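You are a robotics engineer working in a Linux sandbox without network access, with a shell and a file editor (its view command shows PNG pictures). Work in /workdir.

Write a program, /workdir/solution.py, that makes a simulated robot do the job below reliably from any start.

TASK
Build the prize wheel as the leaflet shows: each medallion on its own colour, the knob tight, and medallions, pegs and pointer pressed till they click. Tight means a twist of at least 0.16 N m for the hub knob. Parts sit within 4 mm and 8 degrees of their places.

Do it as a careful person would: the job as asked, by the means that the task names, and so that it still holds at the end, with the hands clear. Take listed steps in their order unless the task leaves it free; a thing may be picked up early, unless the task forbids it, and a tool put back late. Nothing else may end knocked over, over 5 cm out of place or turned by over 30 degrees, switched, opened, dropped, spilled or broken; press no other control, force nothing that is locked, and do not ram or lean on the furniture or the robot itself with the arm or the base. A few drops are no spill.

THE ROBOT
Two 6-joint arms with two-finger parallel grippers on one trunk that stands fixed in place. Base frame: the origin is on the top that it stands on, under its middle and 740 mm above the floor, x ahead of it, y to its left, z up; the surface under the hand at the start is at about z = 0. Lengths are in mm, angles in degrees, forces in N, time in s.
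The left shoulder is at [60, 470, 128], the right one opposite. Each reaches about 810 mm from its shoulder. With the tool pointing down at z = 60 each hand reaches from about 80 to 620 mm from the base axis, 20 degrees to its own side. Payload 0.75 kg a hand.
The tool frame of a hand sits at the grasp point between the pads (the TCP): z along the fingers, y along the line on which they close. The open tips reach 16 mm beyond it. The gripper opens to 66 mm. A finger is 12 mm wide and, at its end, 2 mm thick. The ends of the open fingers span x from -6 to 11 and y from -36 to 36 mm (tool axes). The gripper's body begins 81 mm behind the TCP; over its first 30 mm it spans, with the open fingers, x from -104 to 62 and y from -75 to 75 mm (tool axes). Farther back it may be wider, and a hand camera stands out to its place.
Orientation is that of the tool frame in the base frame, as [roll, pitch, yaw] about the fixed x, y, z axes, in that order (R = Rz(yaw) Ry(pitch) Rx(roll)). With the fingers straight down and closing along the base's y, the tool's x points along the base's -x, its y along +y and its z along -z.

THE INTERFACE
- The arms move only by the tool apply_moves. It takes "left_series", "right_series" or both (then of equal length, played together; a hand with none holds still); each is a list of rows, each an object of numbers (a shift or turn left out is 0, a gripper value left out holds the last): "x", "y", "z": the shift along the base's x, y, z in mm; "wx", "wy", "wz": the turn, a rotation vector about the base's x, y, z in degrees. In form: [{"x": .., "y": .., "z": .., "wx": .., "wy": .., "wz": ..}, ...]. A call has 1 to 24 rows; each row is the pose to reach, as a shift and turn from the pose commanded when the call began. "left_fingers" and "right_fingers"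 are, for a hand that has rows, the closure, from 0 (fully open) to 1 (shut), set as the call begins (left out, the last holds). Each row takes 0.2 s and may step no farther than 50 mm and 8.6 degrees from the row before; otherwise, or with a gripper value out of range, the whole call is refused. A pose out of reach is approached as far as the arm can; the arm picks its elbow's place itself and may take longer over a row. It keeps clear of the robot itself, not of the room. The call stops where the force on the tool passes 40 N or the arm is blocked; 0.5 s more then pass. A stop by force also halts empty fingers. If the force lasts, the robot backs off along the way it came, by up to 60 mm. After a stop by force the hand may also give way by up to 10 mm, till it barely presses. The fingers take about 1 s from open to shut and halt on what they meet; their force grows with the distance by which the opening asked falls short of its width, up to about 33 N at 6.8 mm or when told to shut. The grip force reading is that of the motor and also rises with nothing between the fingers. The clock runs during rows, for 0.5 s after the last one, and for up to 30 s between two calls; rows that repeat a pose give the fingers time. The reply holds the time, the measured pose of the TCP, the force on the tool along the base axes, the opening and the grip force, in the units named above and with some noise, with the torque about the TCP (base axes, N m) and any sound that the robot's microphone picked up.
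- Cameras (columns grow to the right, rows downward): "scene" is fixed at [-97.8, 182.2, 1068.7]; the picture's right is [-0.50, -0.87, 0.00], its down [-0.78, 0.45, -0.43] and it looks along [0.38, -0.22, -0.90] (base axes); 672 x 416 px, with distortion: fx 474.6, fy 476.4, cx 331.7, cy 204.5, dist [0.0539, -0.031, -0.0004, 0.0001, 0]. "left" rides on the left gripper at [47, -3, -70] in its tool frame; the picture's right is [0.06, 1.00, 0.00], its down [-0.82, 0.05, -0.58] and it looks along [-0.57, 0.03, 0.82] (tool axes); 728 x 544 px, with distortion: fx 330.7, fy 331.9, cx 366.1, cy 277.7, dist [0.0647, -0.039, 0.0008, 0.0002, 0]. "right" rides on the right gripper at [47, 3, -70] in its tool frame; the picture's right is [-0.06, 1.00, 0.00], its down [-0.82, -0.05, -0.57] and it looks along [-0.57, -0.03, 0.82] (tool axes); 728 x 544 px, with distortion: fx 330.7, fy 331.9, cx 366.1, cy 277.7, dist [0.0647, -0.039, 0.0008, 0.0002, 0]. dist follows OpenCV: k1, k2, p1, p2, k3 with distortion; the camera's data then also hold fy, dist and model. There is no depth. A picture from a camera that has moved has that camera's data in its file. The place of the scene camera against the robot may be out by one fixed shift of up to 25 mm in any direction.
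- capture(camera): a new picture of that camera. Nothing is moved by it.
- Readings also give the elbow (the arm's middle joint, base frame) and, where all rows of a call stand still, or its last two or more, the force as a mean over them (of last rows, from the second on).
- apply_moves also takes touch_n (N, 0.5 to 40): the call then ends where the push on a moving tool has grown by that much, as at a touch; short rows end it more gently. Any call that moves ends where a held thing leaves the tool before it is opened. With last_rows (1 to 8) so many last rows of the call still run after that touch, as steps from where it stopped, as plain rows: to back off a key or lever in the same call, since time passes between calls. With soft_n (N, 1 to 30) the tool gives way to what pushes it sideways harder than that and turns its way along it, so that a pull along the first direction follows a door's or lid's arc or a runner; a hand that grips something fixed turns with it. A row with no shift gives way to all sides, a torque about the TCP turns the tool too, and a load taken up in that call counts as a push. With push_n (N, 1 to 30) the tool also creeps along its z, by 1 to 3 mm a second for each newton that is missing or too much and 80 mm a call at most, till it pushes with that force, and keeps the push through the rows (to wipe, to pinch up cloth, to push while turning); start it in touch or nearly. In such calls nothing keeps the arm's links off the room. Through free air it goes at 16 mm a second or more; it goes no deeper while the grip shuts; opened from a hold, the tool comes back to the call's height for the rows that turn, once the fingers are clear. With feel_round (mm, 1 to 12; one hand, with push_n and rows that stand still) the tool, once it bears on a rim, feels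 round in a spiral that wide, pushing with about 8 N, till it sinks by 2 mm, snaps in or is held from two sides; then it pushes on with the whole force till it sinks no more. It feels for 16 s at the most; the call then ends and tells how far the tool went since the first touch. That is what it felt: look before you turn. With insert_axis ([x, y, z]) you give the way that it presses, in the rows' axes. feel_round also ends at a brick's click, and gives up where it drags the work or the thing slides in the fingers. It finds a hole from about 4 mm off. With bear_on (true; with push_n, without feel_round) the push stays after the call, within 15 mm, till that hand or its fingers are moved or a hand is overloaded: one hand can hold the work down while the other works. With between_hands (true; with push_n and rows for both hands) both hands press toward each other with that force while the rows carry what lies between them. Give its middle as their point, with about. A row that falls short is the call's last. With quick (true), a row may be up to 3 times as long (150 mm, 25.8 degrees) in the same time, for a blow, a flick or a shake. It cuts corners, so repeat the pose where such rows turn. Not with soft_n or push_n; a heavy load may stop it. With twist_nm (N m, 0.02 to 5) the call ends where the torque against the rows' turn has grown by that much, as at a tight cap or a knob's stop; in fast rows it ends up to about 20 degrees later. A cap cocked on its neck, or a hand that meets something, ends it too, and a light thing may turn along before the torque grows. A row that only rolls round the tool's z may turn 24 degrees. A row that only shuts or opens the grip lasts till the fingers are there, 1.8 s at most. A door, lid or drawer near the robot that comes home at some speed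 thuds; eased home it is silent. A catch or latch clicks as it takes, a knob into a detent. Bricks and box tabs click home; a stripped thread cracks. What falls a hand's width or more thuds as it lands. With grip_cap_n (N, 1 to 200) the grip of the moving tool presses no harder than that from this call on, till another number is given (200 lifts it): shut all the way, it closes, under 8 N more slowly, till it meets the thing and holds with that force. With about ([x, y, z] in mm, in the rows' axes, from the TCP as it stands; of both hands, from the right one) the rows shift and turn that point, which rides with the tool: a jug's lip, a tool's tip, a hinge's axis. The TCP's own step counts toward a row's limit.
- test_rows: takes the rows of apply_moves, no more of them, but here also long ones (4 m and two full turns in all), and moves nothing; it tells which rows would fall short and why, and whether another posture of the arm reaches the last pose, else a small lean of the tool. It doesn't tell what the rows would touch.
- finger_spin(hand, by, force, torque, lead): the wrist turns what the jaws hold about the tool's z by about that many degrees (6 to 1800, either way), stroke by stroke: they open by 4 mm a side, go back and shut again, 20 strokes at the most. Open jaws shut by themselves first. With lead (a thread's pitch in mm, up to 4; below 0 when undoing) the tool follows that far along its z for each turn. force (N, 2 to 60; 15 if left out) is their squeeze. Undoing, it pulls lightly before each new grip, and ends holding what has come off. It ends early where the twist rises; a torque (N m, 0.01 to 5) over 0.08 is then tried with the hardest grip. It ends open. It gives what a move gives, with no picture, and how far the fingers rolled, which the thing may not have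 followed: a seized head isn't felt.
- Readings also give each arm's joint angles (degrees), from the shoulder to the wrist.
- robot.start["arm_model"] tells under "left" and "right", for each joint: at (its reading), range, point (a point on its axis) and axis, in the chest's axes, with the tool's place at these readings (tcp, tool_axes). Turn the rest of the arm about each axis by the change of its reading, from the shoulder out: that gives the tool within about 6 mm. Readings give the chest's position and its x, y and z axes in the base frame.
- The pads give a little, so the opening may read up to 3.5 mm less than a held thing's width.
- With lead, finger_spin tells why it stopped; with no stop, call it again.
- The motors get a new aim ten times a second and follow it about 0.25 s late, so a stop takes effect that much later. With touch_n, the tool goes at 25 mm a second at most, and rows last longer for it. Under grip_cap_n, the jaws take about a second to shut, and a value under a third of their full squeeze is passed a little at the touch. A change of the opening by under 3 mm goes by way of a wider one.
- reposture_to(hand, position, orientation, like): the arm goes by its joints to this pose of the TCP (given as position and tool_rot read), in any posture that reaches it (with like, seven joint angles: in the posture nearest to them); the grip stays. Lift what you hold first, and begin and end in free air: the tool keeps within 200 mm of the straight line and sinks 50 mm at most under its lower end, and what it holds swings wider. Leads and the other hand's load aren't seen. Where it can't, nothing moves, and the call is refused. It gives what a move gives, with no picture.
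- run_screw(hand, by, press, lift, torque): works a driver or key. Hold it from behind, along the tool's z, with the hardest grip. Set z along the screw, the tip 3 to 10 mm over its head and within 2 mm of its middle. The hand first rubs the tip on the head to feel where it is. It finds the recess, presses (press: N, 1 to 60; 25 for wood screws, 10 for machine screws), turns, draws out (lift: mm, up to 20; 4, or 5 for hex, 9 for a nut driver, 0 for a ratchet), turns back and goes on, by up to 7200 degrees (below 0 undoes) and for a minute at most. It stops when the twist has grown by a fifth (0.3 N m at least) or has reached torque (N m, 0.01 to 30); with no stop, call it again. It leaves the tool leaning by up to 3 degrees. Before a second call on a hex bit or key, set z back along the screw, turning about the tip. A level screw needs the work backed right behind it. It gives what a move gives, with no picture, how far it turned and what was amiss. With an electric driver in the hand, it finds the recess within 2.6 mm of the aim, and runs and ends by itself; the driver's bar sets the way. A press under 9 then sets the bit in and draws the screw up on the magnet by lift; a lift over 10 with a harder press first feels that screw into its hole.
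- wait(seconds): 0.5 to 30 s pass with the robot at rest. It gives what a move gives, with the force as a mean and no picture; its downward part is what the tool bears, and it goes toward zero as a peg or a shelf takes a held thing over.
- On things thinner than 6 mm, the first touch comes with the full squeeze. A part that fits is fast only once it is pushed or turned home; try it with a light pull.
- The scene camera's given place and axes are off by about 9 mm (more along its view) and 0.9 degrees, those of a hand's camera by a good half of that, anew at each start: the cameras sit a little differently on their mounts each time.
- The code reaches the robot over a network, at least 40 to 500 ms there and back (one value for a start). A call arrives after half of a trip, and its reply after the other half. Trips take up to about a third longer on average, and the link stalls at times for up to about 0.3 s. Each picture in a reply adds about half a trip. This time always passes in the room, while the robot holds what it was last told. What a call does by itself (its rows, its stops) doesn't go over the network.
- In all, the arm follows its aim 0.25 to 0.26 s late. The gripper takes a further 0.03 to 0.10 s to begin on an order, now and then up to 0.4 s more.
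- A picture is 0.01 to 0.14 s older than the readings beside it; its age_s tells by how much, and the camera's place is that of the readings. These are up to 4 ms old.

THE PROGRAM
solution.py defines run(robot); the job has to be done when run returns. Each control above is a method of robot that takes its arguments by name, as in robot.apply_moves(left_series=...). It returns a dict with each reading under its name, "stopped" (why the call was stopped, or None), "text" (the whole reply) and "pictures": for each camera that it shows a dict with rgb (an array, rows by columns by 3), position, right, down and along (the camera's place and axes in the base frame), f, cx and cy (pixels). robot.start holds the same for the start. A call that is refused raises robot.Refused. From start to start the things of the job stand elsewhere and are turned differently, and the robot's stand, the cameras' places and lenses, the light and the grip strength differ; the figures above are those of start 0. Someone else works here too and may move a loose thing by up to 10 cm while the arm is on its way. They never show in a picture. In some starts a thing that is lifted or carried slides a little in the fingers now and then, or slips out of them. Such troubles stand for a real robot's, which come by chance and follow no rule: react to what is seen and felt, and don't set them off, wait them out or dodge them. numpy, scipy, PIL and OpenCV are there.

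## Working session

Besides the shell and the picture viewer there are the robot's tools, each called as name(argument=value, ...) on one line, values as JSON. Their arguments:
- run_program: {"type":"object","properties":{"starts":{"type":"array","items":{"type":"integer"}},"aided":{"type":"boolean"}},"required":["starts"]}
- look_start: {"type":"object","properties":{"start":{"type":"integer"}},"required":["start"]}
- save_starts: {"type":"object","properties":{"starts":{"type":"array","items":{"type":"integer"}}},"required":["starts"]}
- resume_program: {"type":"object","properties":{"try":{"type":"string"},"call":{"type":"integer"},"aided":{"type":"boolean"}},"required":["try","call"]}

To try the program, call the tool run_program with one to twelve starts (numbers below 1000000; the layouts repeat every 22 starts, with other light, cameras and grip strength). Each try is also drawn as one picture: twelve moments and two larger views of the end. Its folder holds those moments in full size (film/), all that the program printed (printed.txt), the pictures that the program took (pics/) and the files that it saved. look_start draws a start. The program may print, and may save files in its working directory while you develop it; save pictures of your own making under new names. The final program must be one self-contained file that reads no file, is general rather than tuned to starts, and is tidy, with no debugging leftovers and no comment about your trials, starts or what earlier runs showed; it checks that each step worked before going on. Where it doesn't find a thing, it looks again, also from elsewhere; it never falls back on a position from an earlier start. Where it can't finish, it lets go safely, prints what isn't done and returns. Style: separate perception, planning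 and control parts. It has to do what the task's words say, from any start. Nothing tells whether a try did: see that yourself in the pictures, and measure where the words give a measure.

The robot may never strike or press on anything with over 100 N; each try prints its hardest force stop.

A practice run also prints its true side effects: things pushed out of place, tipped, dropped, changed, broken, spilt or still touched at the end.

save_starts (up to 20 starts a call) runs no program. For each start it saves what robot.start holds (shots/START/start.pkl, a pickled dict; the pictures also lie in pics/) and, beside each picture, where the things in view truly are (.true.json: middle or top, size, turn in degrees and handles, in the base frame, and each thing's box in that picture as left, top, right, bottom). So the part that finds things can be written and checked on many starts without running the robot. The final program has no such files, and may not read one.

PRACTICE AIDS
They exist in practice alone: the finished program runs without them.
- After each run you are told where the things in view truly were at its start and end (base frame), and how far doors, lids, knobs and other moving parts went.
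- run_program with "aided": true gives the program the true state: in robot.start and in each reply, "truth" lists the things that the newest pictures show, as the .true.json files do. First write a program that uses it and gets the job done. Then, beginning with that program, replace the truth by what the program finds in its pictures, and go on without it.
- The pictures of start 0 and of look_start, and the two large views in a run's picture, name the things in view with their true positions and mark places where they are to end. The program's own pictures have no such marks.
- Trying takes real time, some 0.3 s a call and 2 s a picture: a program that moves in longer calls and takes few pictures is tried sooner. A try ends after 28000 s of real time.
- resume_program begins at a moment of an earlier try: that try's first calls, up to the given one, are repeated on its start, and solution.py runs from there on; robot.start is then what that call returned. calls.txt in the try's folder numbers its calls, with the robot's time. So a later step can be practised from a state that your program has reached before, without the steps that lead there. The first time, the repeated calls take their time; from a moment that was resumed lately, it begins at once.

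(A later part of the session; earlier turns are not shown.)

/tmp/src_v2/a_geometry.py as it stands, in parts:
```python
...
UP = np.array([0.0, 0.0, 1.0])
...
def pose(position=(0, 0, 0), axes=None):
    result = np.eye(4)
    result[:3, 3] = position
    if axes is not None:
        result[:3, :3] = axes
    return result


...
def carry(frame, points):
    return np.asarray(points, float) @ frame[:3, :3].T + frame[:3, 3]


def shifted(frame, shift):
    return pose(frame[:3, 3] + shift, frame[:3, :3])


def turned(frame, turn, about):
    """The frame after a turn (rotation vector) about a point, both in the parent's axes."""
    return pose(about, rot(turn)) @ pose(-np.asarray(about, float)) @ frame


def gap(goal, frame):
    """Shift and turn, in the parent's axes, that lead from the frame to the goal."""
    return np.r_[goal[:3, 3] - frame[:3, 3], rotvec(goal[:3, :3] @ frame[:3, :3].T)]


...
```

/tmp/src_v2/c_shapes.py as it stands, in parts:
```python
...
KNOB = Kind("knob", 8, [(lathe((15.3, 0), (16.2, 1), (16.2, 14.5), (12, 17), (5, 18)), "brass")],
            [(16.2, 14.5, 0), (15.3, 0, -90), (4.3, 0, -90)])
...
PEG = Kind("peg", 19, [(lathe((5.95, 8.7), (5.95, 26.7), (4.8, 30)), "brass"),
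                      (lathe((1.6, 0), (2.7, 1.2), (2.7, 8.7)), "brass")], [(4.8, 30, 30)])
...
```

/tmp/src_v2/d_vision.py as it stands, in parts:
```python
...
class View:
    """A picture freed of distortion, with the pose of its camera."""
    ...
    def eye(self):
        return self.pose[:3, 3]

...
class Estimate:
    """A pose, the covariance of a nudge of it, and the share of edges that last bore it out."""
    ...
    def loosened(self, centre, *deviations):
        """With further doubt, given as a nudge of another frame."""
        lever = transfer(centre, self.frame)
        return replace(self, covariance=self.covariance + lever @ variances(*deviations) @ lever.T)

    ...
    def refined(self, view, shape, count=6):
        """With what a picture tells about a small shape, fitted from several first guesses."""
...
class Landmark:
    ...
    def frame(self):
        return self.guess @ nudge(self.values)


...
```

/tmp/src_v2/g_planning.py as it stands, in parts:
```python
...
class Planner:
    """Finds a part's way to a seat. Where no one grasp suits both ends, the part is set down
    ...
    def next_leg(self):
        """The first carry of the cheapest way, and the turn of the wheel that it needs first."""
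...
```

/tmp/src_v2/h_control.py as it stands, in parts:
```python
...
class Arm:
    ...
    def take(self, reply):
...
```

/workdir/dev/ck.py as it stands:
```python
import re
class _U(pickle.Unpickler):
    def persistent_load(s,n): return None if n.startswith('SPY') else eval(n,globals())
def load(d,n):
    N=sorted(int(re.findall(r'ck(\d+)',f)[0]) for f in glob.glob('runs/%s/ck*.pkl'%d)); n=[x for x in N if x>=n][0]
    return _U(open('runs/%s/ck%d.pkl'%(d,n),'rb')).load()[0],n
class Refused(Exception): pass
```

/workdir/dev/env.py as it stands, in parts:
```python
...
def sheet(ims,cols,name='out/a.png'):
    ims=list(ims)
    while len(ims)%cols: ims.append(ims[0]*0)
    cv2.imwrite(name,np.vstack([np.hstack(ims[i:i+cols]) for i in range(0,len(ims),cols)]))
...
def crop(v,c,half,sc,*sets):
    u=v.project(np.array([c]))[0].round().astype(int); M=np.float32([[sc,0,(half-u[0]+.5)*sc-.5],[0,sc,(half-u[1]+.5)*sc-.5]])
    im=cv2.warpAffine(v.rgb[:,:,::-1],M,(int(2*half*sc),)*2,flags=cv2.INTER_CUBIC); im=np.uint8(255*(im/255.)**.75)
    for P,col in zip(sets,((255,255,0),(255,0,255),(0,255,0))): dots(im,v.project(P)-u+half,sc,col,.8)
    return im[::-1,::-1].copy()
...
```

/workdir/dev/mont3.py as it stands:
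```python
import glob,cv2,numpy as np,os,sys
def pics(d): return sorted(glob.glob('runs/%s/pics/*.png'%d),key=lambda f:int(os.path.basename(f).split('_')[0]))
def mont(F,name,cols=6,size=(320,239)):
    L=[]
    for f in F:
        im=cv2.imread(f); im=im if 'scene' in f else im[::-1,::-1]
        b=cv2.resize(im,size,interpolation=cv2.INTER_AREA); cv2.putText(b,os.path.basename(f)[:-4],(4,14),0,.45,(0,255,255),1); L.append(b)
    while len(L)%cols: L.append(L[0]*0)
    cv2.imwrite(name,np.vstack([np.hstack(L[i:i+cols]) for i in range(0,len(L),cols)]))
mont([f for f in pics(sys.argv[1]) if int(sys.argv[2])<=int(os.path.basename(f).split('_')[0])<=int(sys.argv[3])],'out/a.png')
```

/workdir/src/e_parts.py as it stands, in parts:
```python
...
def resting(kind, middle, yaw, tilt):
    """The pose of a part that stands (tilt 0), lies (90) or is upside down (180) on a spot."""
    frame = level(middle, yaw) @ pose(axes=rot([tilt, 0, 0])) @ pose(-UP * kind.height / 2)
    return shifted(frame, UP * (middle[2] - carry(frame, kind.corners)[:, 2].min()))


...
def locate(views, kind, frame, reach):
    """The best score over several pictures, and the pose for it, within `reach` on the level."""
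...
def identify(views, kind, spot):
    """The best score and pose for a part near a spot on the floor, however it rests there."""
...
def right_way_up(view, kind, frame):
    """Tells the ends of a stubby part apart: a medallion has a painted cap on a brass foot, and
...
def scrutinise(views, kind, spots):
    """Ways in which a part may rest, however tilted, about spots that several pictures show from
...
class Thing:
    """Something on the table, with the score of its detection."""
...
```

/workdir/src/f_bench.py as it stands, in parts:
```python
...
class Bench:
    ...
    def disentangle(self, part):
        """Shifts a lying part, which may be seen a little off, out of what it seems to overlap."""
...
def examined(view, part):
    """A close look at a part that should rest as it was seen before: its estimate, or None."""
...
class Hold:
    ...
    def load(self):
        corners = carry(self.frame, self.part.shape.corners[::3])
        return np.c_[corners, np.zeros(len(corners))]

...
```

View /workdir/out/a1.png

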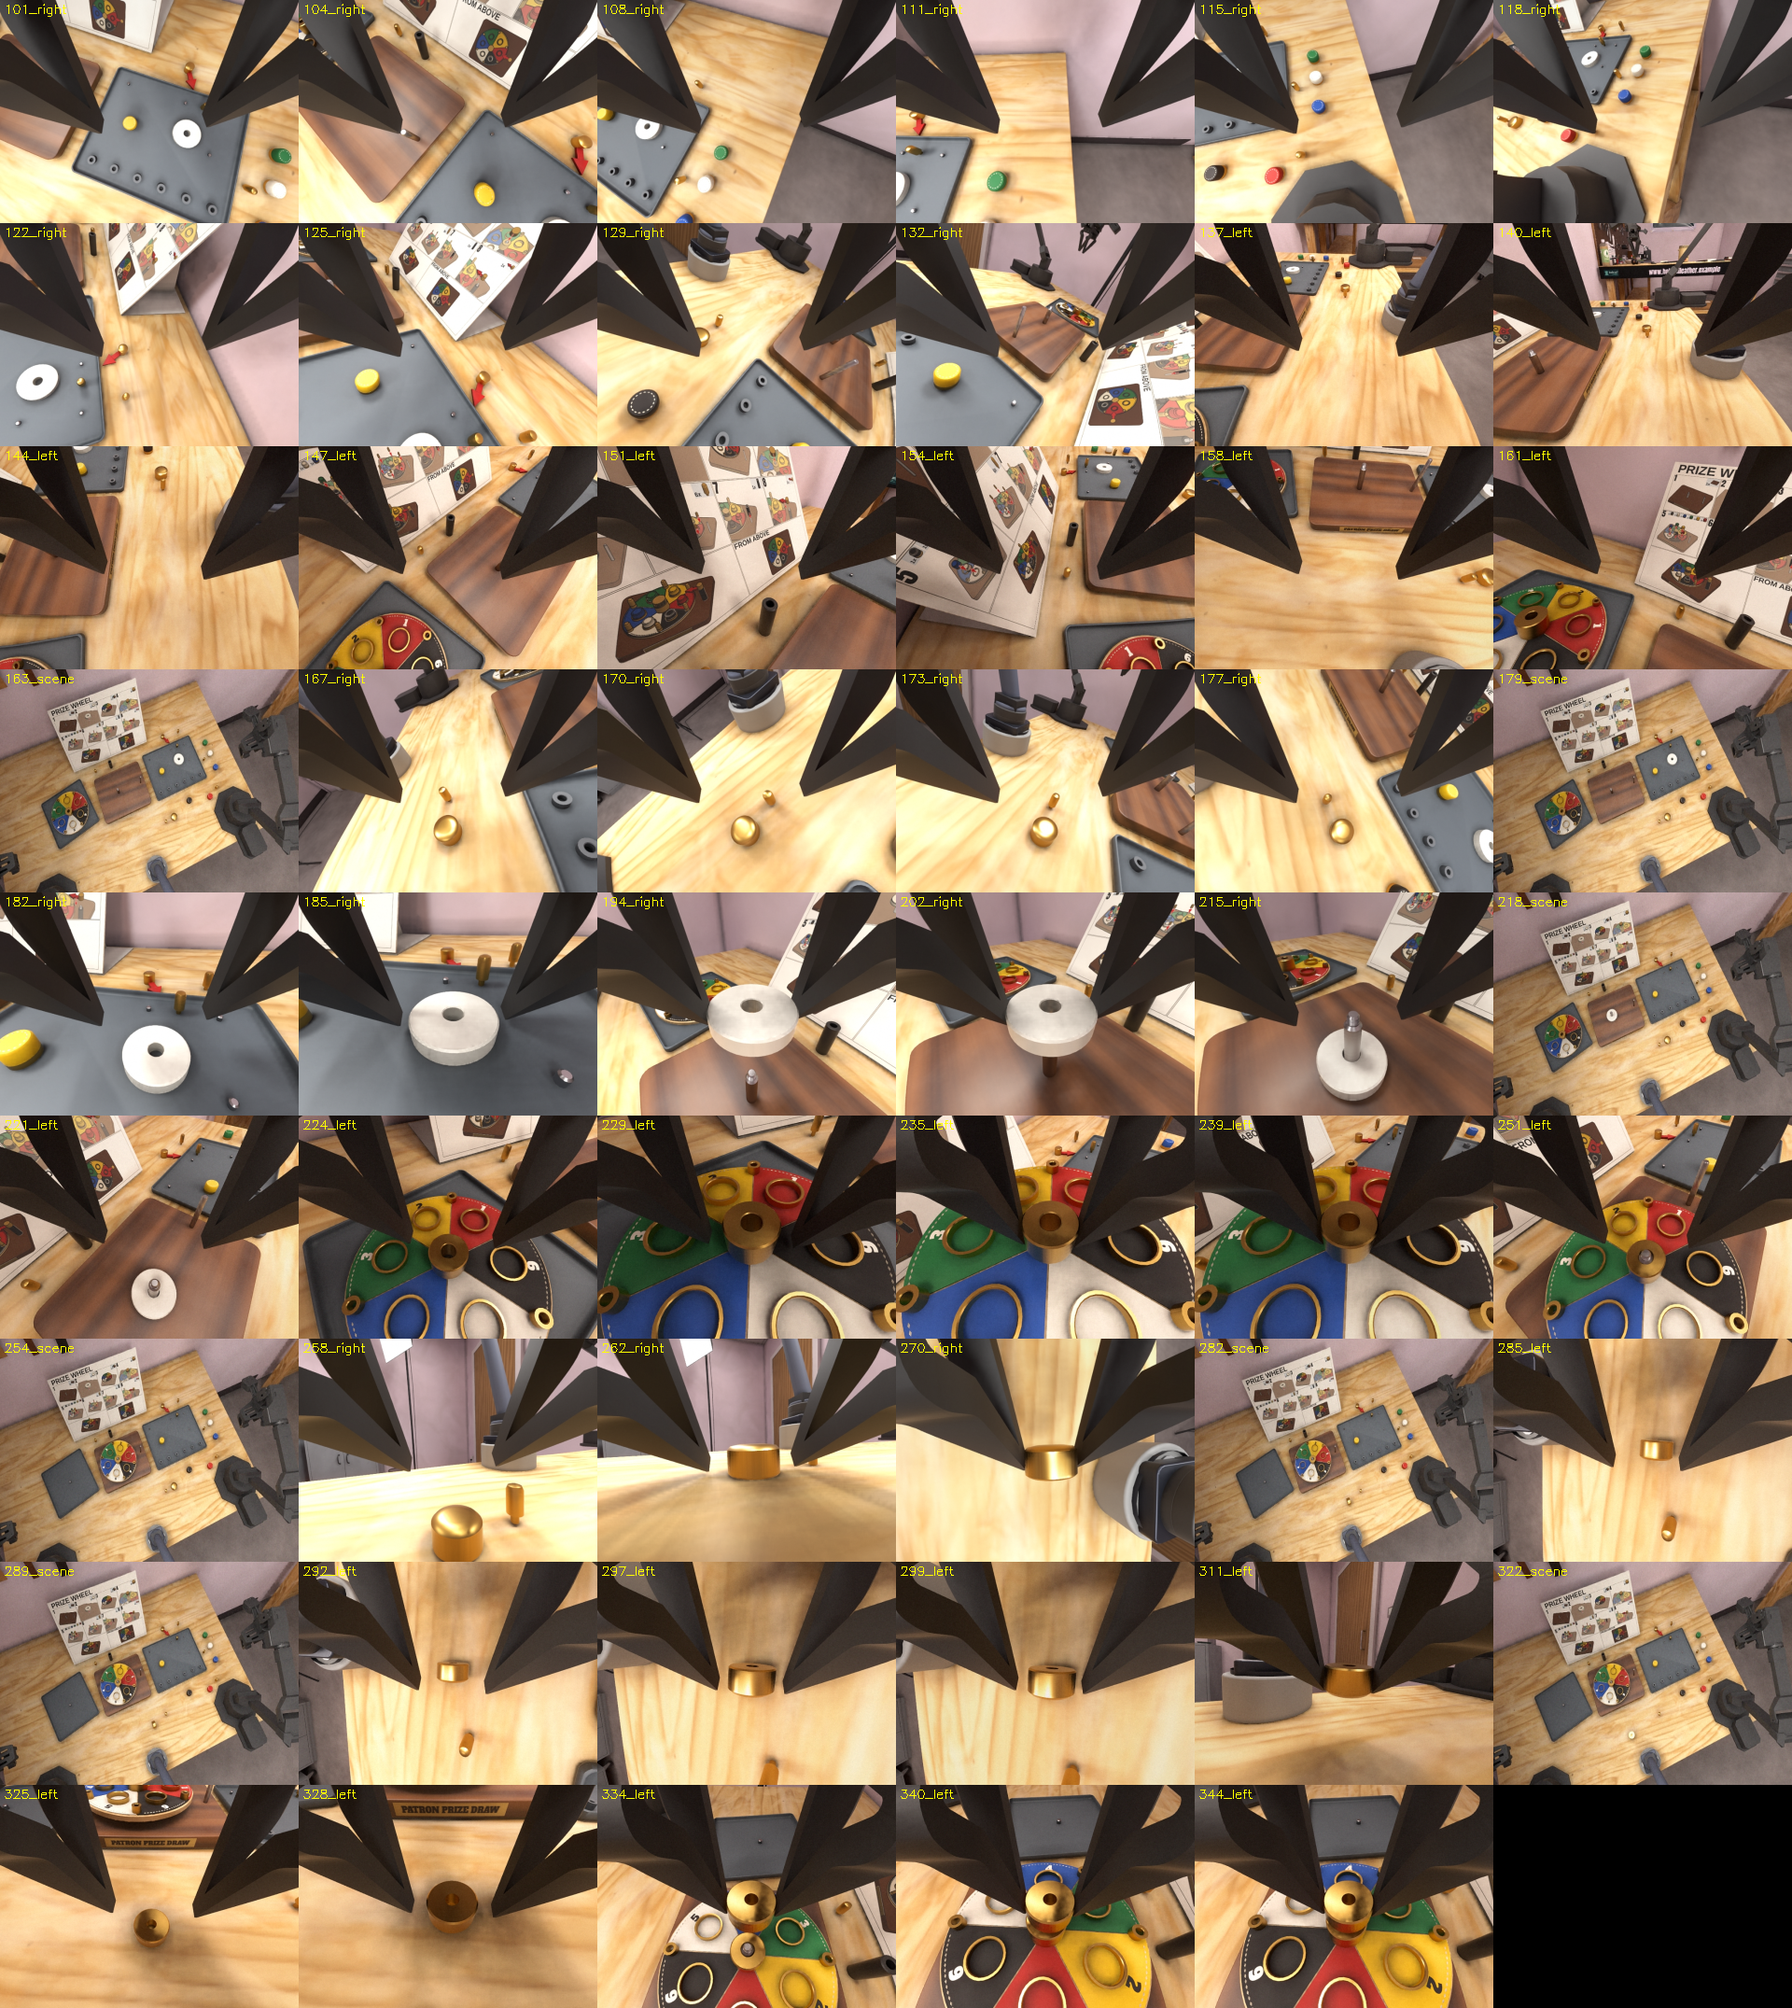

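```bash
cd /workdir; grep -n "KNOB\s*=" -B1 -A3 src/c_shapes.py; grep -n "^def evidence" -A28 src/d_vision.py; cat > dev/k1.py <<'E'
exec(open('dev/env.py').read())
def raw(run,n):
    f=glob.glob('runs/%s/pics/%03d_*.png'%(run,n))[0]
    return View(dict(json.load(open(f[:-3]+'json')),rgb=cv2.imread(f)[:,:,::-1].copy()))
def ray(v,u,z):
    d=v.pose[:3,:3]@np.r_[(np.array(u)-v.centre)/v.focal,1]; return v.eye+d*(z-v.eye[2])/d[2]
def fitk(v,u,tilt,kind=KNOB):
    best=None
    for dz in (-12,-6,0,6,12):
        s,f=locate([v],kind,resting(kind,ray(v,u,9+dz)-9*UP,0,tilt),10)
        e=Estimate(f,np.eye(6)/100).loosened(pose(carry(f,UP*kind.height/2)),2,2,3,3,3,3).refined(v,kind,10)
        if not best or e.share>best.share: best=e
    return best
S=728/303.3
PX={167:(455-303.3,843-679.7),170:(757-606.7,843-679.7),173:(1060-910,845-679.7),177:(1362-1213.3,843-679.7),258:(464-303.3,1560-1359.3),325:(153,1957-1812.4)}
if __name__=='__main__':
  V=[];ims=[]
  for n,u in PX.items():
    v=raw('063_start2222',n); e=fitk(v,np.array(u)*S,180*(n==325)); f=e.frame
    g=turned(f,f[:3,0]*180,carry(f,UP*KNOB.height/2))
    e2=Estimate(g,np.eye(6)/100).loosened(pose(carry(g,UP*KNOB.height/2)),1.5,1.5,1.2,1,1,3).refined(v,KNOB,10)
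    print(n,f[:3,3],'true share %.2f rwu %.2f | flipped share %.2f rwu %.2f'%(e.share,right_way_up(v,KNOB,f),e2.share,right_way_up(v,KNOB,e2.frame)))
    ims.append(crop(v,f[:3,3],70,2.2,carry(f,KNOB.corners)))
    if n<200:
        v.pose=shifted(v.pose,np.array([200,-60,0])-f[:3,3]); V.append(v)
  sheet(ims,6)
  spot=np.array([200.,-60,0])
  for m,f in sorted(scrutinise(V,KNOB,[spot]),key=lambda w:-w[0])[:12]: print('%.3f z %.2f loc %.2f'%(m,f[2,2],locate(V,KNOB,f,0)[0]))
  s,f=identify(V,KNOB,spot); print(s,f[2,2])
E
python3 dev/k1.py
```

```text
233-               [(6.6, 12, 90)])
234:KNOB = Kind("knob", 8, [(lathe((15.3, 0), (16.2, 1), (16.2, 14.5), (12, 17), (5, 18)), "brass")],
235-            [(16.2, 14.5, 0), (15.3, 0, -90), (4.3, 0, -90)])
236-MEDALLIONS = [Kind(name + " medallion", 17, [(lathe((13.05, 6.9), (13.05, 19.9), (12.1, 21)), name),
237-                                            (lathe((12.7, 0), (13.4, 1.2), (13.4, 6.9)), name)],
138:def evidence(view, frame, edges, reach):
139-    """How much each half pixel across each edge point looks like that edge, from 0 to 1."""
140-    axes = frame[:3, :3].T
141-    pixels, normals, scale = view.across(carry(frame, edges.points), edges.along @ axes,
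142-                                         edges.out @ axes)
143-    steps = np.arange(-2 * reach - 17, 2 * reach + 18) / 2
144-    places = pixels[:, None] + normals[:, None] * steps[:, None]
145-    beside = normals[:, None, ::-1] * [1, -1]
146-    profiles = np.mean([sample(view.rgb, places + beside * d) for d in (-1, 0, 1)], 0)
147-    wide = np.clip(scale * edges.width * 2, 3, 16).astype(int)
148-    if edges.paint is None:
149-        sharp = 200 * length(step(tone(profiles), 2))
150-        fitting = np.minimum(length(step(tone(profiles), 4)) / .2, 1)
151-    elif isinstance(edges.paint, str):
152-        sharp = np.maximum(step(profiles[..., :2].mean(-1), 2), 0)
153-        fitting = np.clip(step(np.log(profiles[..., :2].mean(-1) + 10), 4) / .35, 0, 1)
154-    else:
155-        sharp = length(step(profiles, 2))
156-        foreign = np.minimum(length(tone(profiles) - tone(edges.paint)[:, None]) / .3, 1)
157-        fitting = np.maximum(step(foreign, wide), 0)
158-    strength = (fitting * sharp / (maximum_filter(sharp, (1, 7)) + 8)) ** 2
159-    hidden = maximum_filter(~view.shows(places), (1, 7))
160-    return pixels, normals, np.where(hidden, 0, strength)[:, 17:-17]
161-
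162-
163-@dataclass
164-class Fit:
165-    """A fitted pose, what the picture alone tells about it, and how many edge points agree."""
166-    frame: np.ndarray
167 [116.94 133.42 -13.22] true share 0.05 rwu -0.00 | flipped share 0.05 rwu 0.00
170 [  8.4  -57.01  12.56] true share 0.12 rwu -0.01 | flipped share 0.14 rwu 0.04
173 [ -5.17 269.43 -12.79] true share 0.16 rwu -0.03 | flipped share 0.16 rwu 0.03
177 [247.79  13.44   0.93] true share 0.26 rwu -0.28 | flipped share 0.24 rwu 0.48
258 [ 382.23 -224.33  -12.  ] true share 0.00 rwu 0.00 | flipped share 0.00 rwu 0.00
325 [209.27  50.98  31.36] true share 0.21 rwu 0.25 | flipped share 0.14 rwu -0.21
0.228 z -0.84 loc 0.09
0.204 z -0.85 loc 0.11
0.201 z -0.57 loc 0.17
0.200 z -0.01 loc 0.11
0.199 z -0.07 loc 0.11
0.187 z 0.60 loc 0.15
0.182 z -0.18 loc 0.09
0.178 z -0.58 loc 0.10
0.175 z -0.56 loc 0.10
0.172 z -0.08 loc 0.12
0.169 z -0.54 loc 0.08
0.168 z 0.50 loc 0.12
0.12377978506171386 1.0
```

View /workdir/out/a.png

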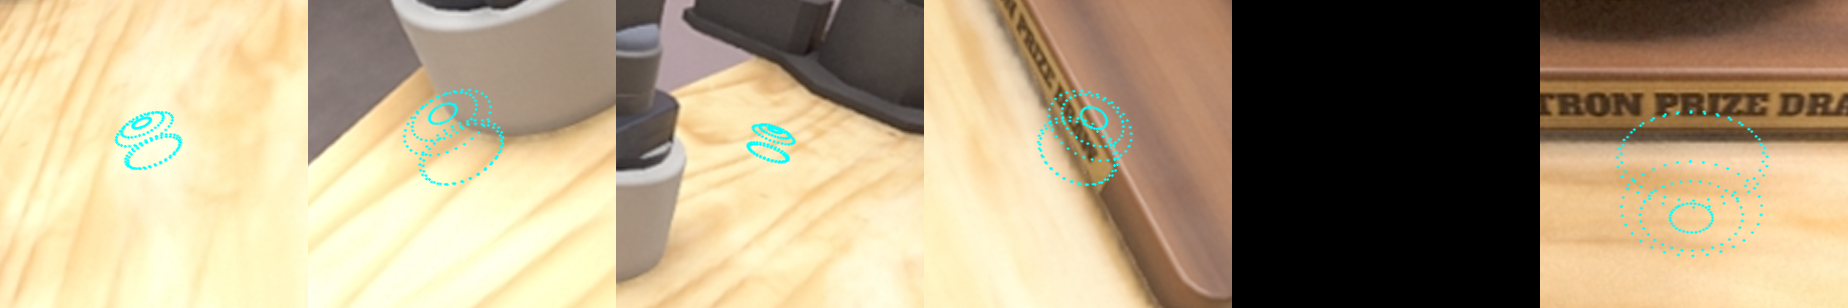

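```bash
cd /workdir; sed -i 's/e=fitk(v,np.array(u)\*S/e=fitk(v,[727,543]-np.array(u)*S/' dev/k1.py; python3 dev/k1.py
```

```text
167 [ 159.8  -158.29    0.88] true share 0.69 rwu -0.01 | flipped share 0.66 rwu 0.01
170 [ 154.64 -154.26    1.01] true share 0.70 rwu -0.01 | flipped share 0.66 rwu 0.01
173 [ 153.83 -159.08    7.83] true share 0.77 rwu -0.00 | flipped share 0.67 rwu 0.00
177 [ 153.29 -158.72    1.65] true share 0.80 rwu -0.06 | flipped share 0.69 rwu 0.06
258 [ 161.74 -156.88    3.42] true share 0.70 rwu -0.00 | flipped share 0.65 rwu 0.06
325 [127.71  51.38  20.86] true share 0.75 rwu 0.80 | flipped share 0.75 rwu -0.76
0.691 z 0.99 loc 0.52
0.669 z -1.00 loc 0.54
0.594 z -0.61 loc 0.47
0.593 z -0.64 loc 0.49
0.589 z -0.47 loc 0.46
0.580 z -0.75 loc 0.50
0.576 z -0.76 loc 0.52
0.574 z -0.44 loc 0.48
0.573 z -0.55 loc 0.47
0.573 z -0.61 loc 0.52
0.572 z -0.61 loc 0.51
0.550 z -0.60 loc 0.37
0.6228079834309389 1.0
```

View /workdir/out/a.png

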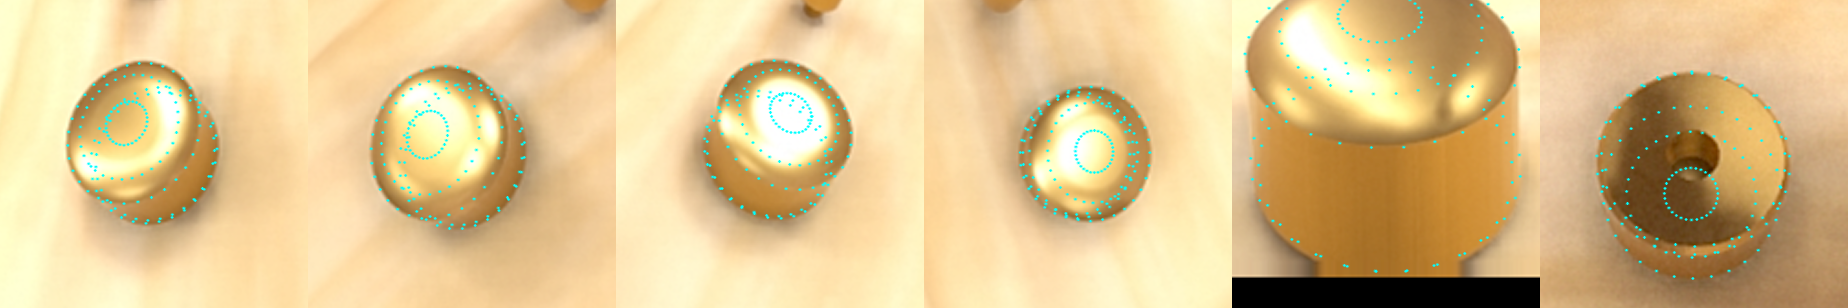

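```bash
cd /workdir; grep -n "^def swing" -A8 src/a_geometry.py; ls runs/063_start2223/pics | grep png | awk -F_ '$1>=700 && $1<=950' | tr '\n' ' '; python3 dev/mont3.py 063_start2223 740 945; cp out/a.png out/a1.png
```

```text
90:def swing(source, target):
91-    """The shortest turn that takes one direction to another."""
92-    axis = np.cross(source, target)
93-    return unit(axis) * np.degrees(np.arctan2(length(axis), np.dot(source, target)))
94-
95-
96-def level(position, yaw=0.0):
97-    return pose(position, rot([0, 0, yaw]))
98-
701_scene.png 705_right.png 709_right.png 720_right.png 731_scene.png 735_right.png 738_right.png 747_right.png 758_left.png 765_left.png 767_scene.png 770_right.png 774_right.png 776_right.png 783_right.png 788_right.png 797_scene.png 800_right.png 805_right.png 813_right.png 823_scene.png 827_left.png 831_left.png 833_left.png 841_left.png 849_scene.png 852_left.png 855_left.png 857_left.png 863_left.png 866_left.png 875_scene.png 878_right.png 881_right.png 891_right.png 901_scene.png 904_left.png 907_left.png 915_left.png 919_left.png 930_left.png 938_left.png 940_scene.png 943_right.png 946_right.png 
```

View /workdir/out/a1.png

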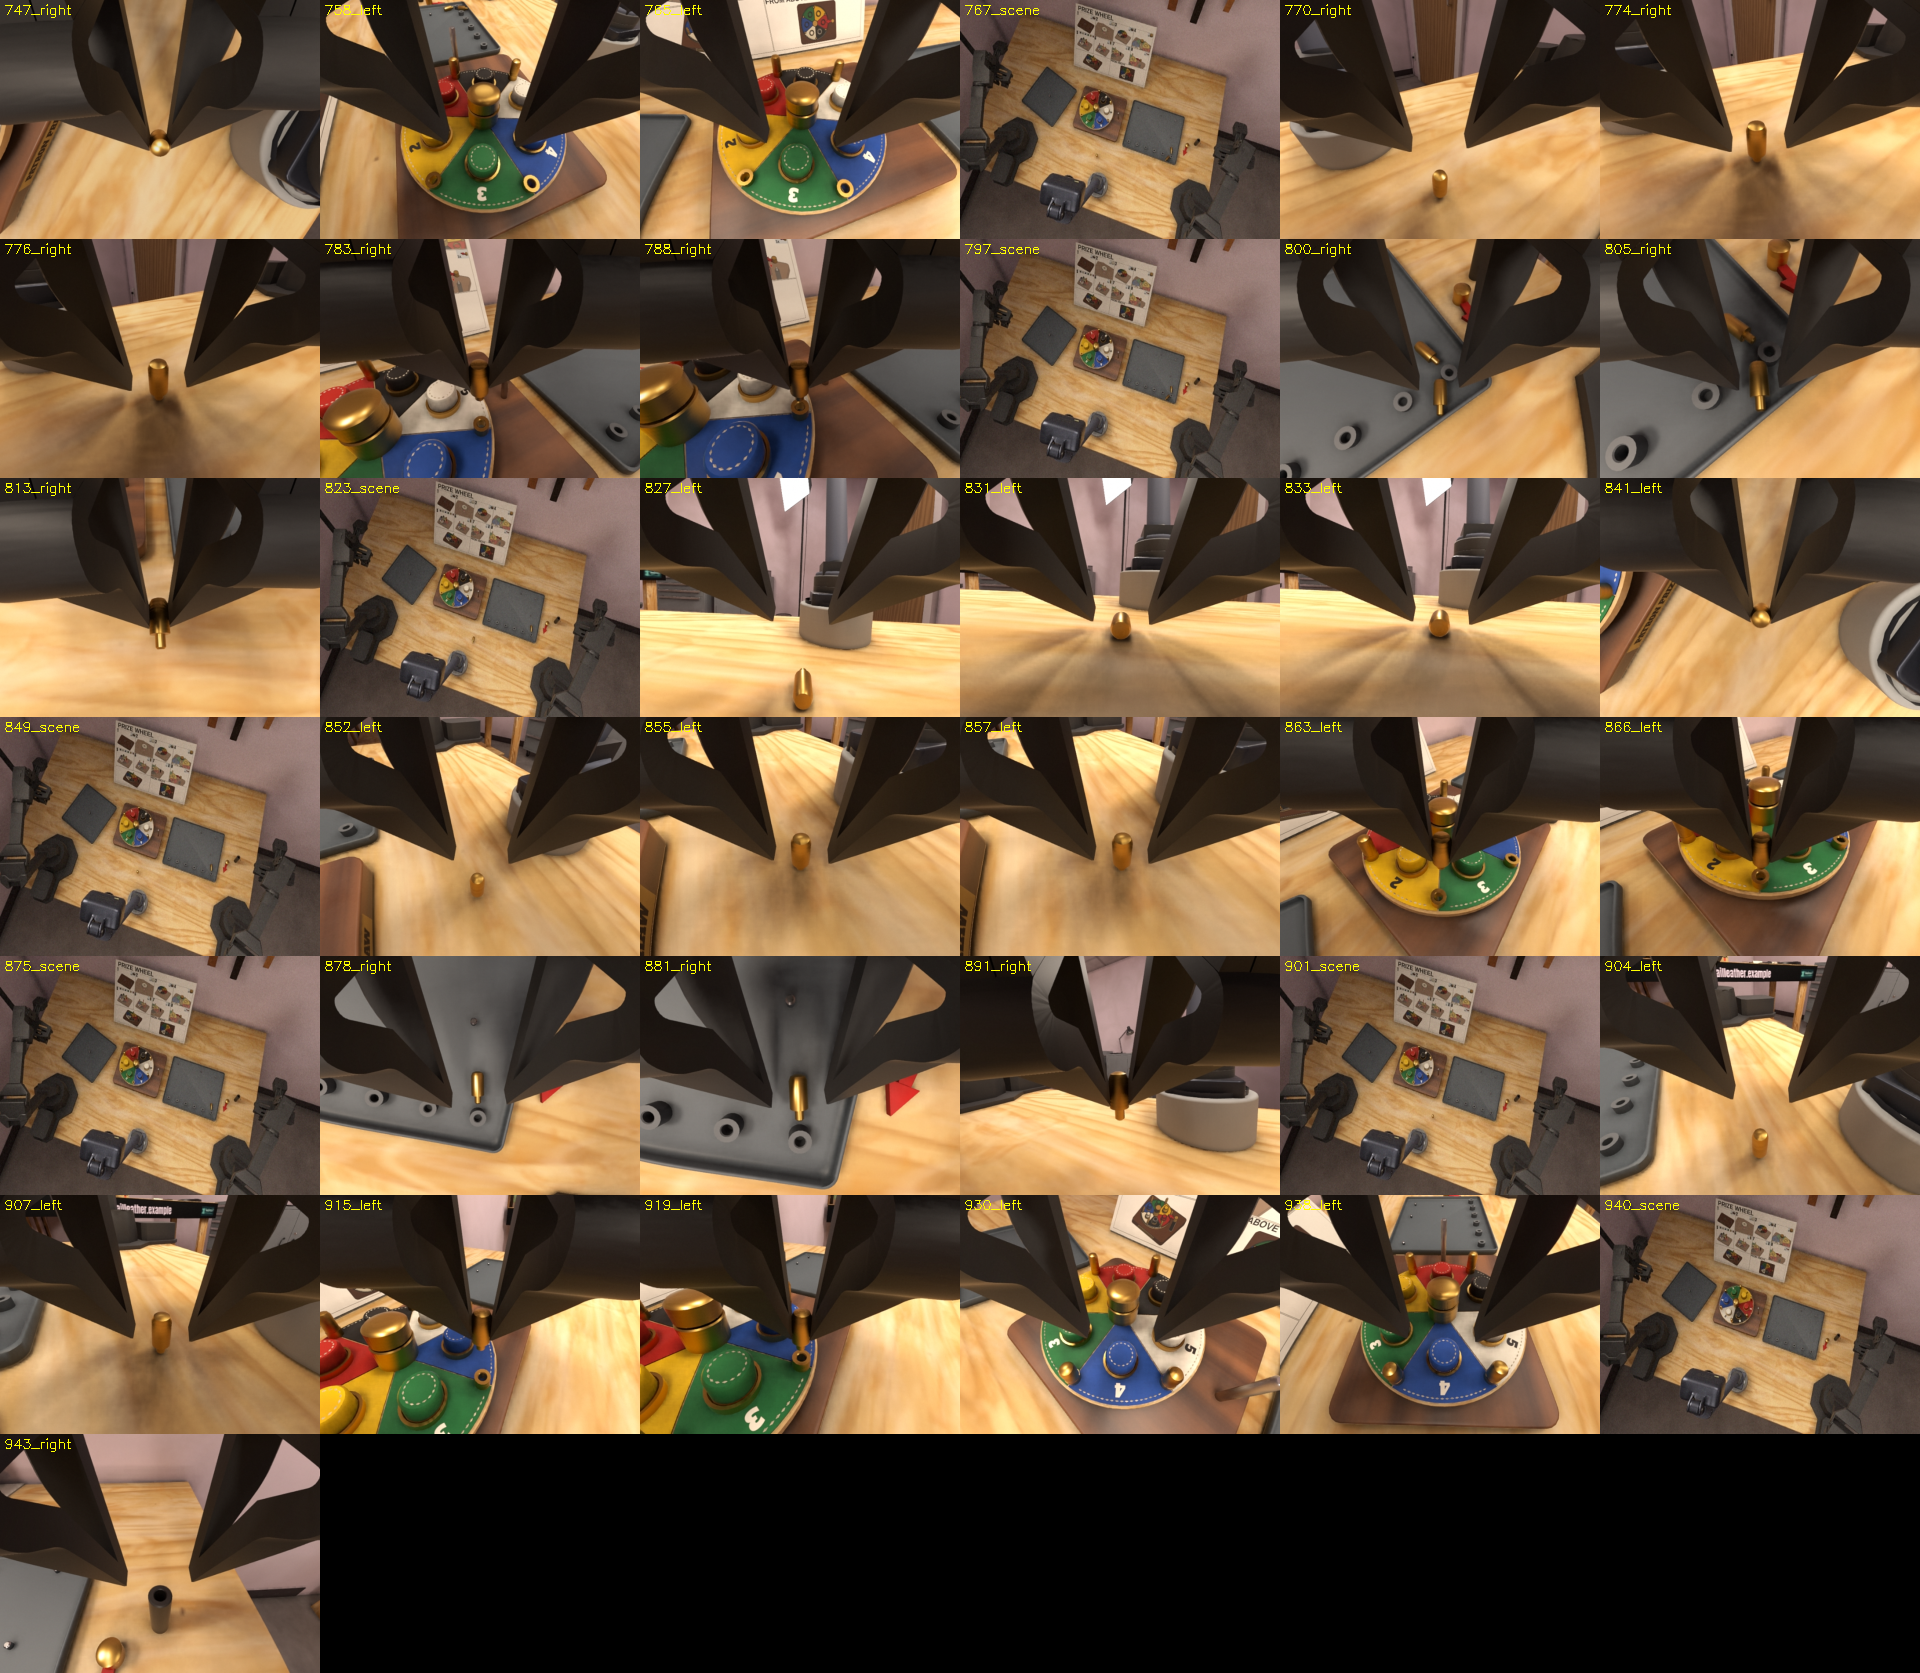

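```bash
cd /workdir; ls runs/054_start221/*.pkl | tr '\n' ' '; cat > dev/t3.py <<'E'
exec(open('dev/env.py').read()); exec(open('dev/ck.py').read())
from multiprocessing import Pool
def one(a):
    dz,tilt=a
    job,n=load('054_start225',815); b=job.bench
    part=[p for p in b.parts if p.shape is PEG][0]; seats=b.due
    f=resting(PEG,np.array([165.,-130,0]),80,90); f=turned(f,f[:3,0]*tilt,carry(f,UP*PEG.height/2))
    part.frame=shifted(f,UP*dz); b.disentangle(part); low=carry(part.frame,PEG.corners)[:,2].min()
    try:
        l,turn=Planner(b,job.arms,part,seats,None,0).next_leg(); r='cost %.1f take %.1f'%(l.cost,l.take.cost)
    except Setback as e: r=str(e)
    return 'dz %.1f tilt %d lowest %.1f: %s'%(dz,tilt,low,r)
with Pool(6) as p: print('\n'.join(p.map(one,[(0,0),(-1,0),(-1.6,0),(-2.5,0),(0,7),(-1,-7),(-6,0),(3,0)])))
E
time python3 dev/t3.py; python3 dev/mont3.py 063_start2223 640 735; cp out/a.png out/a1.png
```

```text
runs/054_start221/ck131.pkl runs/054_start221/ck167.pkl runs/054_start221/ck214.pkl runs/054_start221/ck348.pkl runs/054_start221/ck373.pkl runs/054_start221/ck403.pkl runs/054_start221/ck444.pkl runs/054_start221/ck484.pkl runs/054_start221/ck538.pkl runs/054_start221/ck578.pkl runs/054_start221/ck609.pkl runs/054_start221/ck639.pkl runs/054_start221/ck668.pkl runs/054_start221/ck749.pkl runs/054_start221/ck805.pkl runs/054_start221/ck863.pkl runs/054_start221/ck904.pkl runs/054_start221/ck934.pkl runs/054_start221/log.pkl dz 0.0 tilt 0 lowest 0.0: cost 3.5 take 0.5
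dz -1.0 tilt 0 lowest -1.0: cost 4.7 take 1.8
dz -1.6 tilt 0 lowest -1.6: cost 11.2 take 4.8
dz -2.5 tilt 0 lowest -2.5: no hand can take the peg to its seat
dz 0.0 tilt 7 lowest -1.4: cost 7.9 take 2.6
dz -1.0 tilt -7 lowest -1.7: cost 7.6 take 2.3
dz -6.0 tilt 0 lowest -6.0: no hand can take the peg to its seat
dz 3.0 tilt 0 lowest 3.0: cost 3.4 take 0.5
real	0m24.327s
user	0m43.115s
sys	0m0.807s
```

View /workdir/out/a1.png

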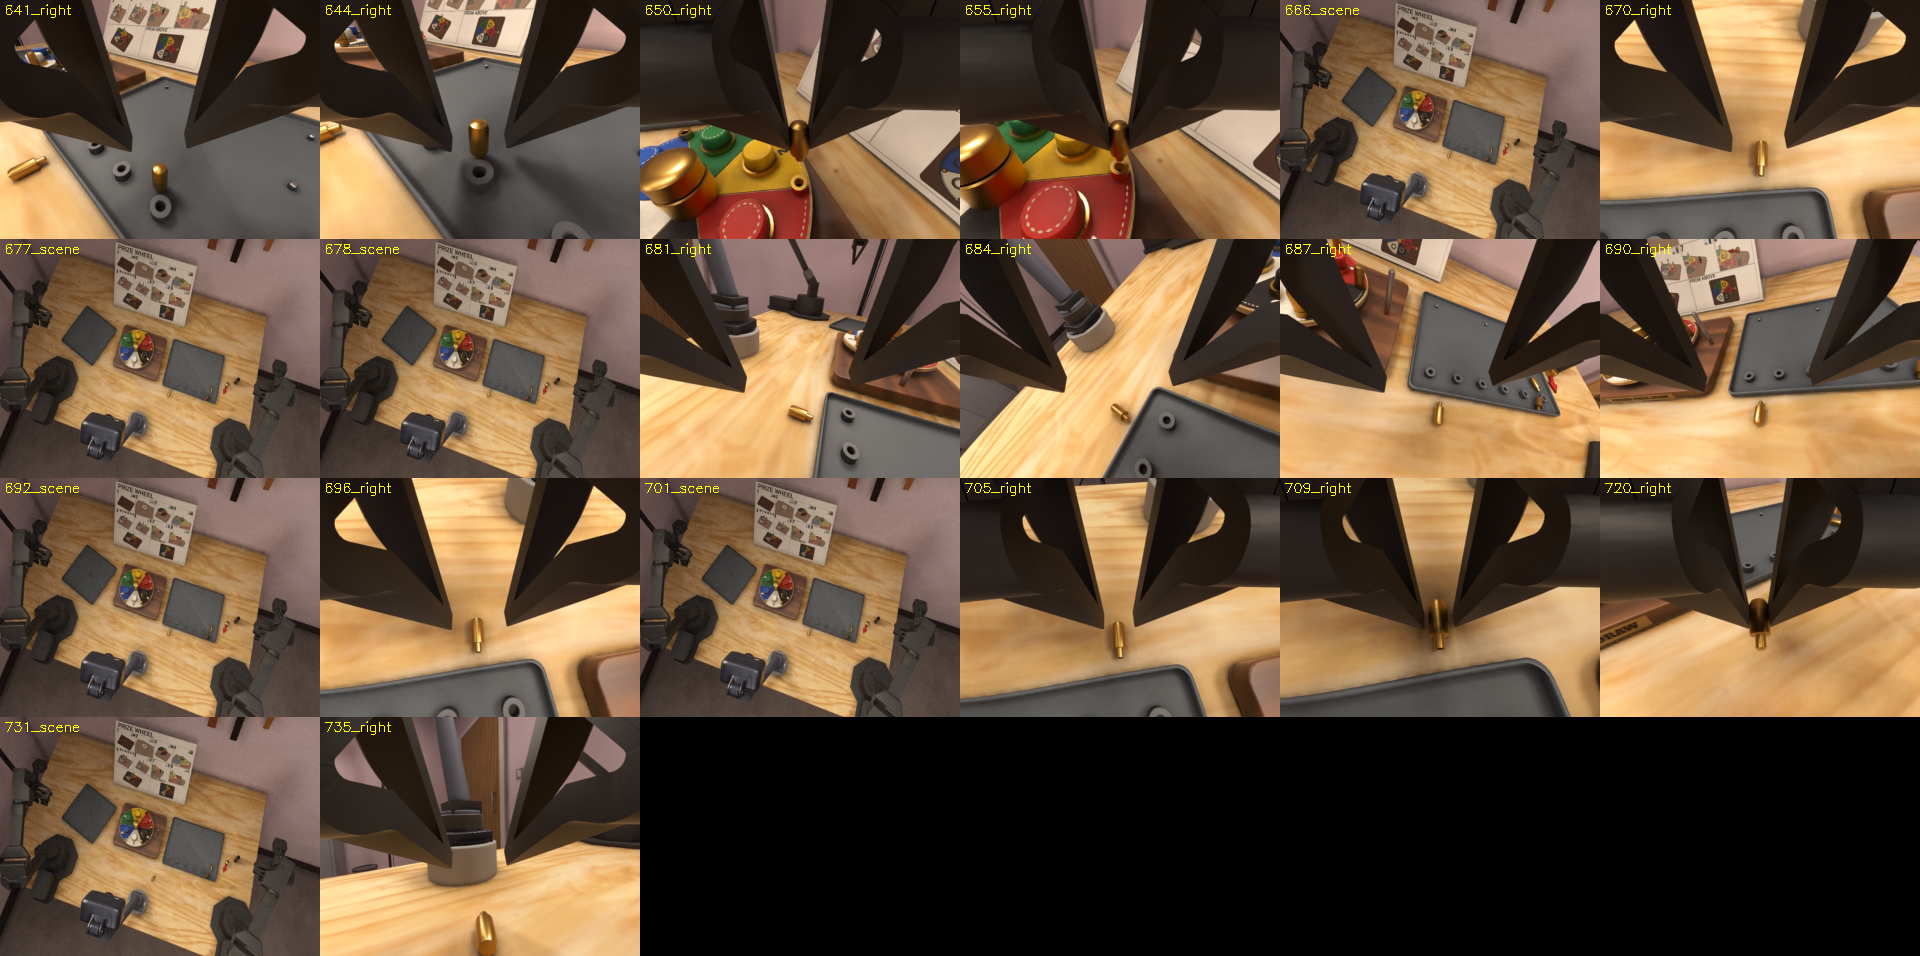

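```bash
cd /workdir; grep -n "^class Estimate" -A62 src/d_vision.py; grep -n "PEG\s*=" -A3 src/c_shapes.py; grep -n "^GRIP\|^TIP\|^PAD\|^WOBBLE" src/*.py; cat > dev/k2.py <<'E'
__name__='x'
exec(open('dev/k1.py').read())
S=728/320; ims=[]
for n,u in {670:(1762-1600,158),696:(477-320,635-478),705:(1119-960,640-478)}.items():
    v=raw('063_start2223',n)
    for dz in (-4,0,4,8):
        u2=[727,543]-np.array(u)*S
        s,f=max((locate([v],PEG,resting(PEG,ray(v,u2,6+dz)-6*UP,yaw,90),6) for yaw in range(0,360,10)),key=lambda o:o[0])
        e=examined(v,Thing(PEG,f))
        print(n,dz,'%.2f'%s,carry(f,UP*16),e and ('share %.2f'%e.share,'pitch %.1f'%np.degrees(np.arcsin(e.frame[2,2])),gap(e.frame,f),'low %.1f'%(carry(e.frame,PEG.corners)[:,2].min()-dz)))
        if dz in (0,8): ims.append(crop(v,carry(f,UP*16),55,2.8,carry(e.frame,PEG.corners)))
sheet(ims,6)
E
python3 dev/k2.py; grep -n "examined" -A6 dev/hook.py | head -30
```

```text
222:class Estimate:
223-    """A pose, the covariance of a nudge of it, and the share of edges that last bore it out."""
224-    frame: np.ndarray
225-    covariance: np.ndarray
226-    share: float = 0.0
227-
228-    def at(self, place):
229-        """The estimate of a frame that is fixed to this one."""
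230-        lever = transfer(np.eye(4), place)
231-        return Estimate(self.frame @ place, lever @ self.covariance @ lever.T, self.share)
232-
233-    def loosened(self, centre, *deviations):
234-        """With further doubt, given as a nudge of another frame."""
235-        lever = transfer(centre, self.frame)
236-        return replace(self, covariance=self.covariance + lever @ variances(*deviations) @ lever.T)
237-
238-    def updated(self, fit):
239-        information = np.linalg.inv(self.covariance) + fit.information
240-        return Estimate(fit.frame, np.linalg.inv(information), fit.share)
241-
242-    def refined(self, view, shape, count=6):
243-        """With what a picture tells about a small shape, fitted from several first guesses."""
244-        root = np.linalg.cholesky(self.covariance)
245-        tries = np.vstack([np.zeros(6), np.random.default_rng(0).normal(0, 1, (count - 1, 6))])
246-        fits = [align(view, shape, self.frame, self.covariance, (7, 4, 3, 2),
247-                      self.frame @ nudge(root @ draw)) for draw in tries]
248-        return self.updated(max(fits, key=lambda fit: fit.matched - np.sum(
249-            np.linalg.solve(root, offset(self.frame, fit.frame)) ** 2) / 2))
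250-
251-
252-# =============================================================================================
253-# Perception, second part: where the cameras and the large things truly are.
254-# =============================================================================================
255-
256-WOBBLE = (.4, .4, .4, .1, .1, .1)  # how far a calibrated camera's pose errs from picture to picture
257-
258-
259-class SceneRig:
260-    """The fixed camera. Its unknowns are a nudge of its given pose."""
261-
262-    def __init__(self, view):
263-        self.given = view.pose
264-        self.values, self.deviations = np.zeros(6), np.array([15, 15, 20, .8, .8, .8])
265-
266-    def camera(self, joints):
267-        return self.given @ nudge(self.values)
268-
269-    def sensitivity(self, joints):
270-        return np.eye(6)
271-
272-
273-class HandRig:
274-    """An arm with its camera. Unknown are each joint's offset and give, and the camera's seat."""
275-
276-    SAG = np.array([0, 1.02, .58, .5, .5, 0])  # degrees for each unit of burden
277-
278-    def __init__(self, linkage, mount):
279-        self.linkage, self.given = linkage, mount
280-        self.values = np.zeros(18)
281-        self.deviations = np.array([2.5, 1, 1, 4, 2, 2.5,
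282-                                    .01, .3, .3, .3, .3, .01,
283-                                    4, 4, 8, .5, .5, .5])
284-
239:PEG = Kind("peg", 19, [(lathe((5.95, 8.7), (5.95, 26.7), (4.8, 30)), "brass"),
240-                      (lathe((1.6, 0), (2.7, 1.2), (2.7, 8.7)), "brass")], [(4.8, 30, 30)])
241-SPACER = Kind("spacer", 42, [(lathe((8.4, 0), (8.9, 1), (8.9, 57), (8.4, 58)), "black")],
242-              [(4.4, 58, 90)])
src/c_shapes.py:17:PAD, TIP = 3.3, 16.0  # tool x of the middle of the fingers, tool z of their ends
src/c_shapes.py:18:GRIP = np.array([PAD, 0, TIP - 5])  # the point of the tool at which parts are pinched
src/d_vision.py:256:WOBBLE = (.4, .4, .4, .1, .1, .1)  # how far a calibrated camera's pose errs from picture to picture
670 -4 0.78 [ 173.85 -120.88    1.95] ('share 0.77', 'pitch -4.6', array([-0.44,  1.17,  0.3 , -0.65, -4.6 ,  4.  ]), 'low -1.8')
670 0 0.77 [ 174.65 -121.01    5.95] ('share 0.72', 'pitch -10.4', array([ -0.67,   1.19,   1.28,  -1.77, -10.28,   3.89]), 'low -3.5')
670 4 0.75 [ 175.45 -121.14    9.95] ('share 0.70', 'pitch -17.7', array([ -1.34,   1.2 ,   2.96,  -2.55, -17.47,   3.7 ]), 'low -4.9')
670 8 0.69 [ 176.25 -121.27   13.95] ('share 0.64', 'pitch -22.1', array([ -1.83,   1.16,   3.77,  -2.47, -21.94,   3.54]), 'low -6.0')
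696 -4 0.77 [ 173.63 -120.99    1.95] ('share 0.77', 'pitch -4.7', array([-0.49,  1.17,  0.2 , -0.49, -4.65,  4.13]), 'low -2.0')
696 0 0.78 [ 174.46 -121.06    5.95] ('share 0.70', 'pitch -7.9', array([-0.4 ,  1.12,  0.65,  0.04, -7.94,  4.13]), 'low -2.9')
696 4 0.73 [ 175.29 -121.12    9.95] ('share 0.70', 'pitch -17.4', array([ -1.32,   1.21,   2.88,  -3.7 , -17.06,   3.85]), 'low -4.8')
696 8 0.66 [ 176.12 -121.19   13.95] ('share 0.64', 'pitch -21.8', array([ -1.81,   1.19,   3.69,  -3.97, -21.51,   3.77]), 'low -6.0')
705 -4 0.78 [ 172.23 -119.34    1.95] ('share 0.77', 'pitch -5.1', array([ 0.52,  0.9 ,  0.78, -1.31, -4.93,  3.96]), 'low -1.6')
705 0 0.77 [ 174.58 -119.48    5.95] ('share 0.75', 'pitch -10.4', array([ -1.08,   0.94,   1.71,  -1.85, -10.26,   3.96]), 'low -3.0')
705 4 0.74 [ 175.67 -119.63    9.95] ('share 0.71', 'pitch -15.4', array([ -1.59,   0.91,   2.52,  -1.66, -15.28,   3.87]), 'low -4.3')
705 8 0.69 [ 176.77 -119.77   13.95] ('share 0.65', 'pitch -19.7', array([ -2.09,   0.87,   3.32,  -1.92, -19.63,   3.75]), 'low -5.4')
40:    elif tag=='examined': p,v,sc,e=a; keep(tag,p.shape,e); log('  EXAM %.2f %.2f'%(sc,e.share),r1(gap(e.frame,p.frame)),true_of(p.shape,e.frame))
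41-    elif tag=='closer': p,e=a; keep(tag,p.shape,e); log('  CLOSER %.2f'%e.share,r1(gap(e.frame,p.frame)),true_of(p.shape,e.frame))
42-    elif tag=='confirm': p,e,g=a; keep(tag,p.shape,e); log('  CONFIRM %.2f'%e.share,r1(gap(e.frame,g.frame)),true_of(p.shape,e.frame))
43-    elif tag=='hold':
44-        h,v,s1,s2=a; k=h.part.shape; keep('seated',k,s1); keep('slipped',k,s2); I=inverse(h.arm.tool); FITS.append((SPY.n,'guess',k.name,h.arm.tool@h.guess,0))
45-        log('  HOLD %.2f'%s1.share,r1(gap(I@s1.frame,h.guess)[:5]),'%.2f'%s2.share,r1(gap(I@s2.frame,h.guess)[:5]),true_of(k,s1.frame))
46-    elif tag=='line_up': h,t,w=a; log('  LINE way',r1(w),'target',r1(t.frame[:3,3]),'sh %.2f'%t.share)
```

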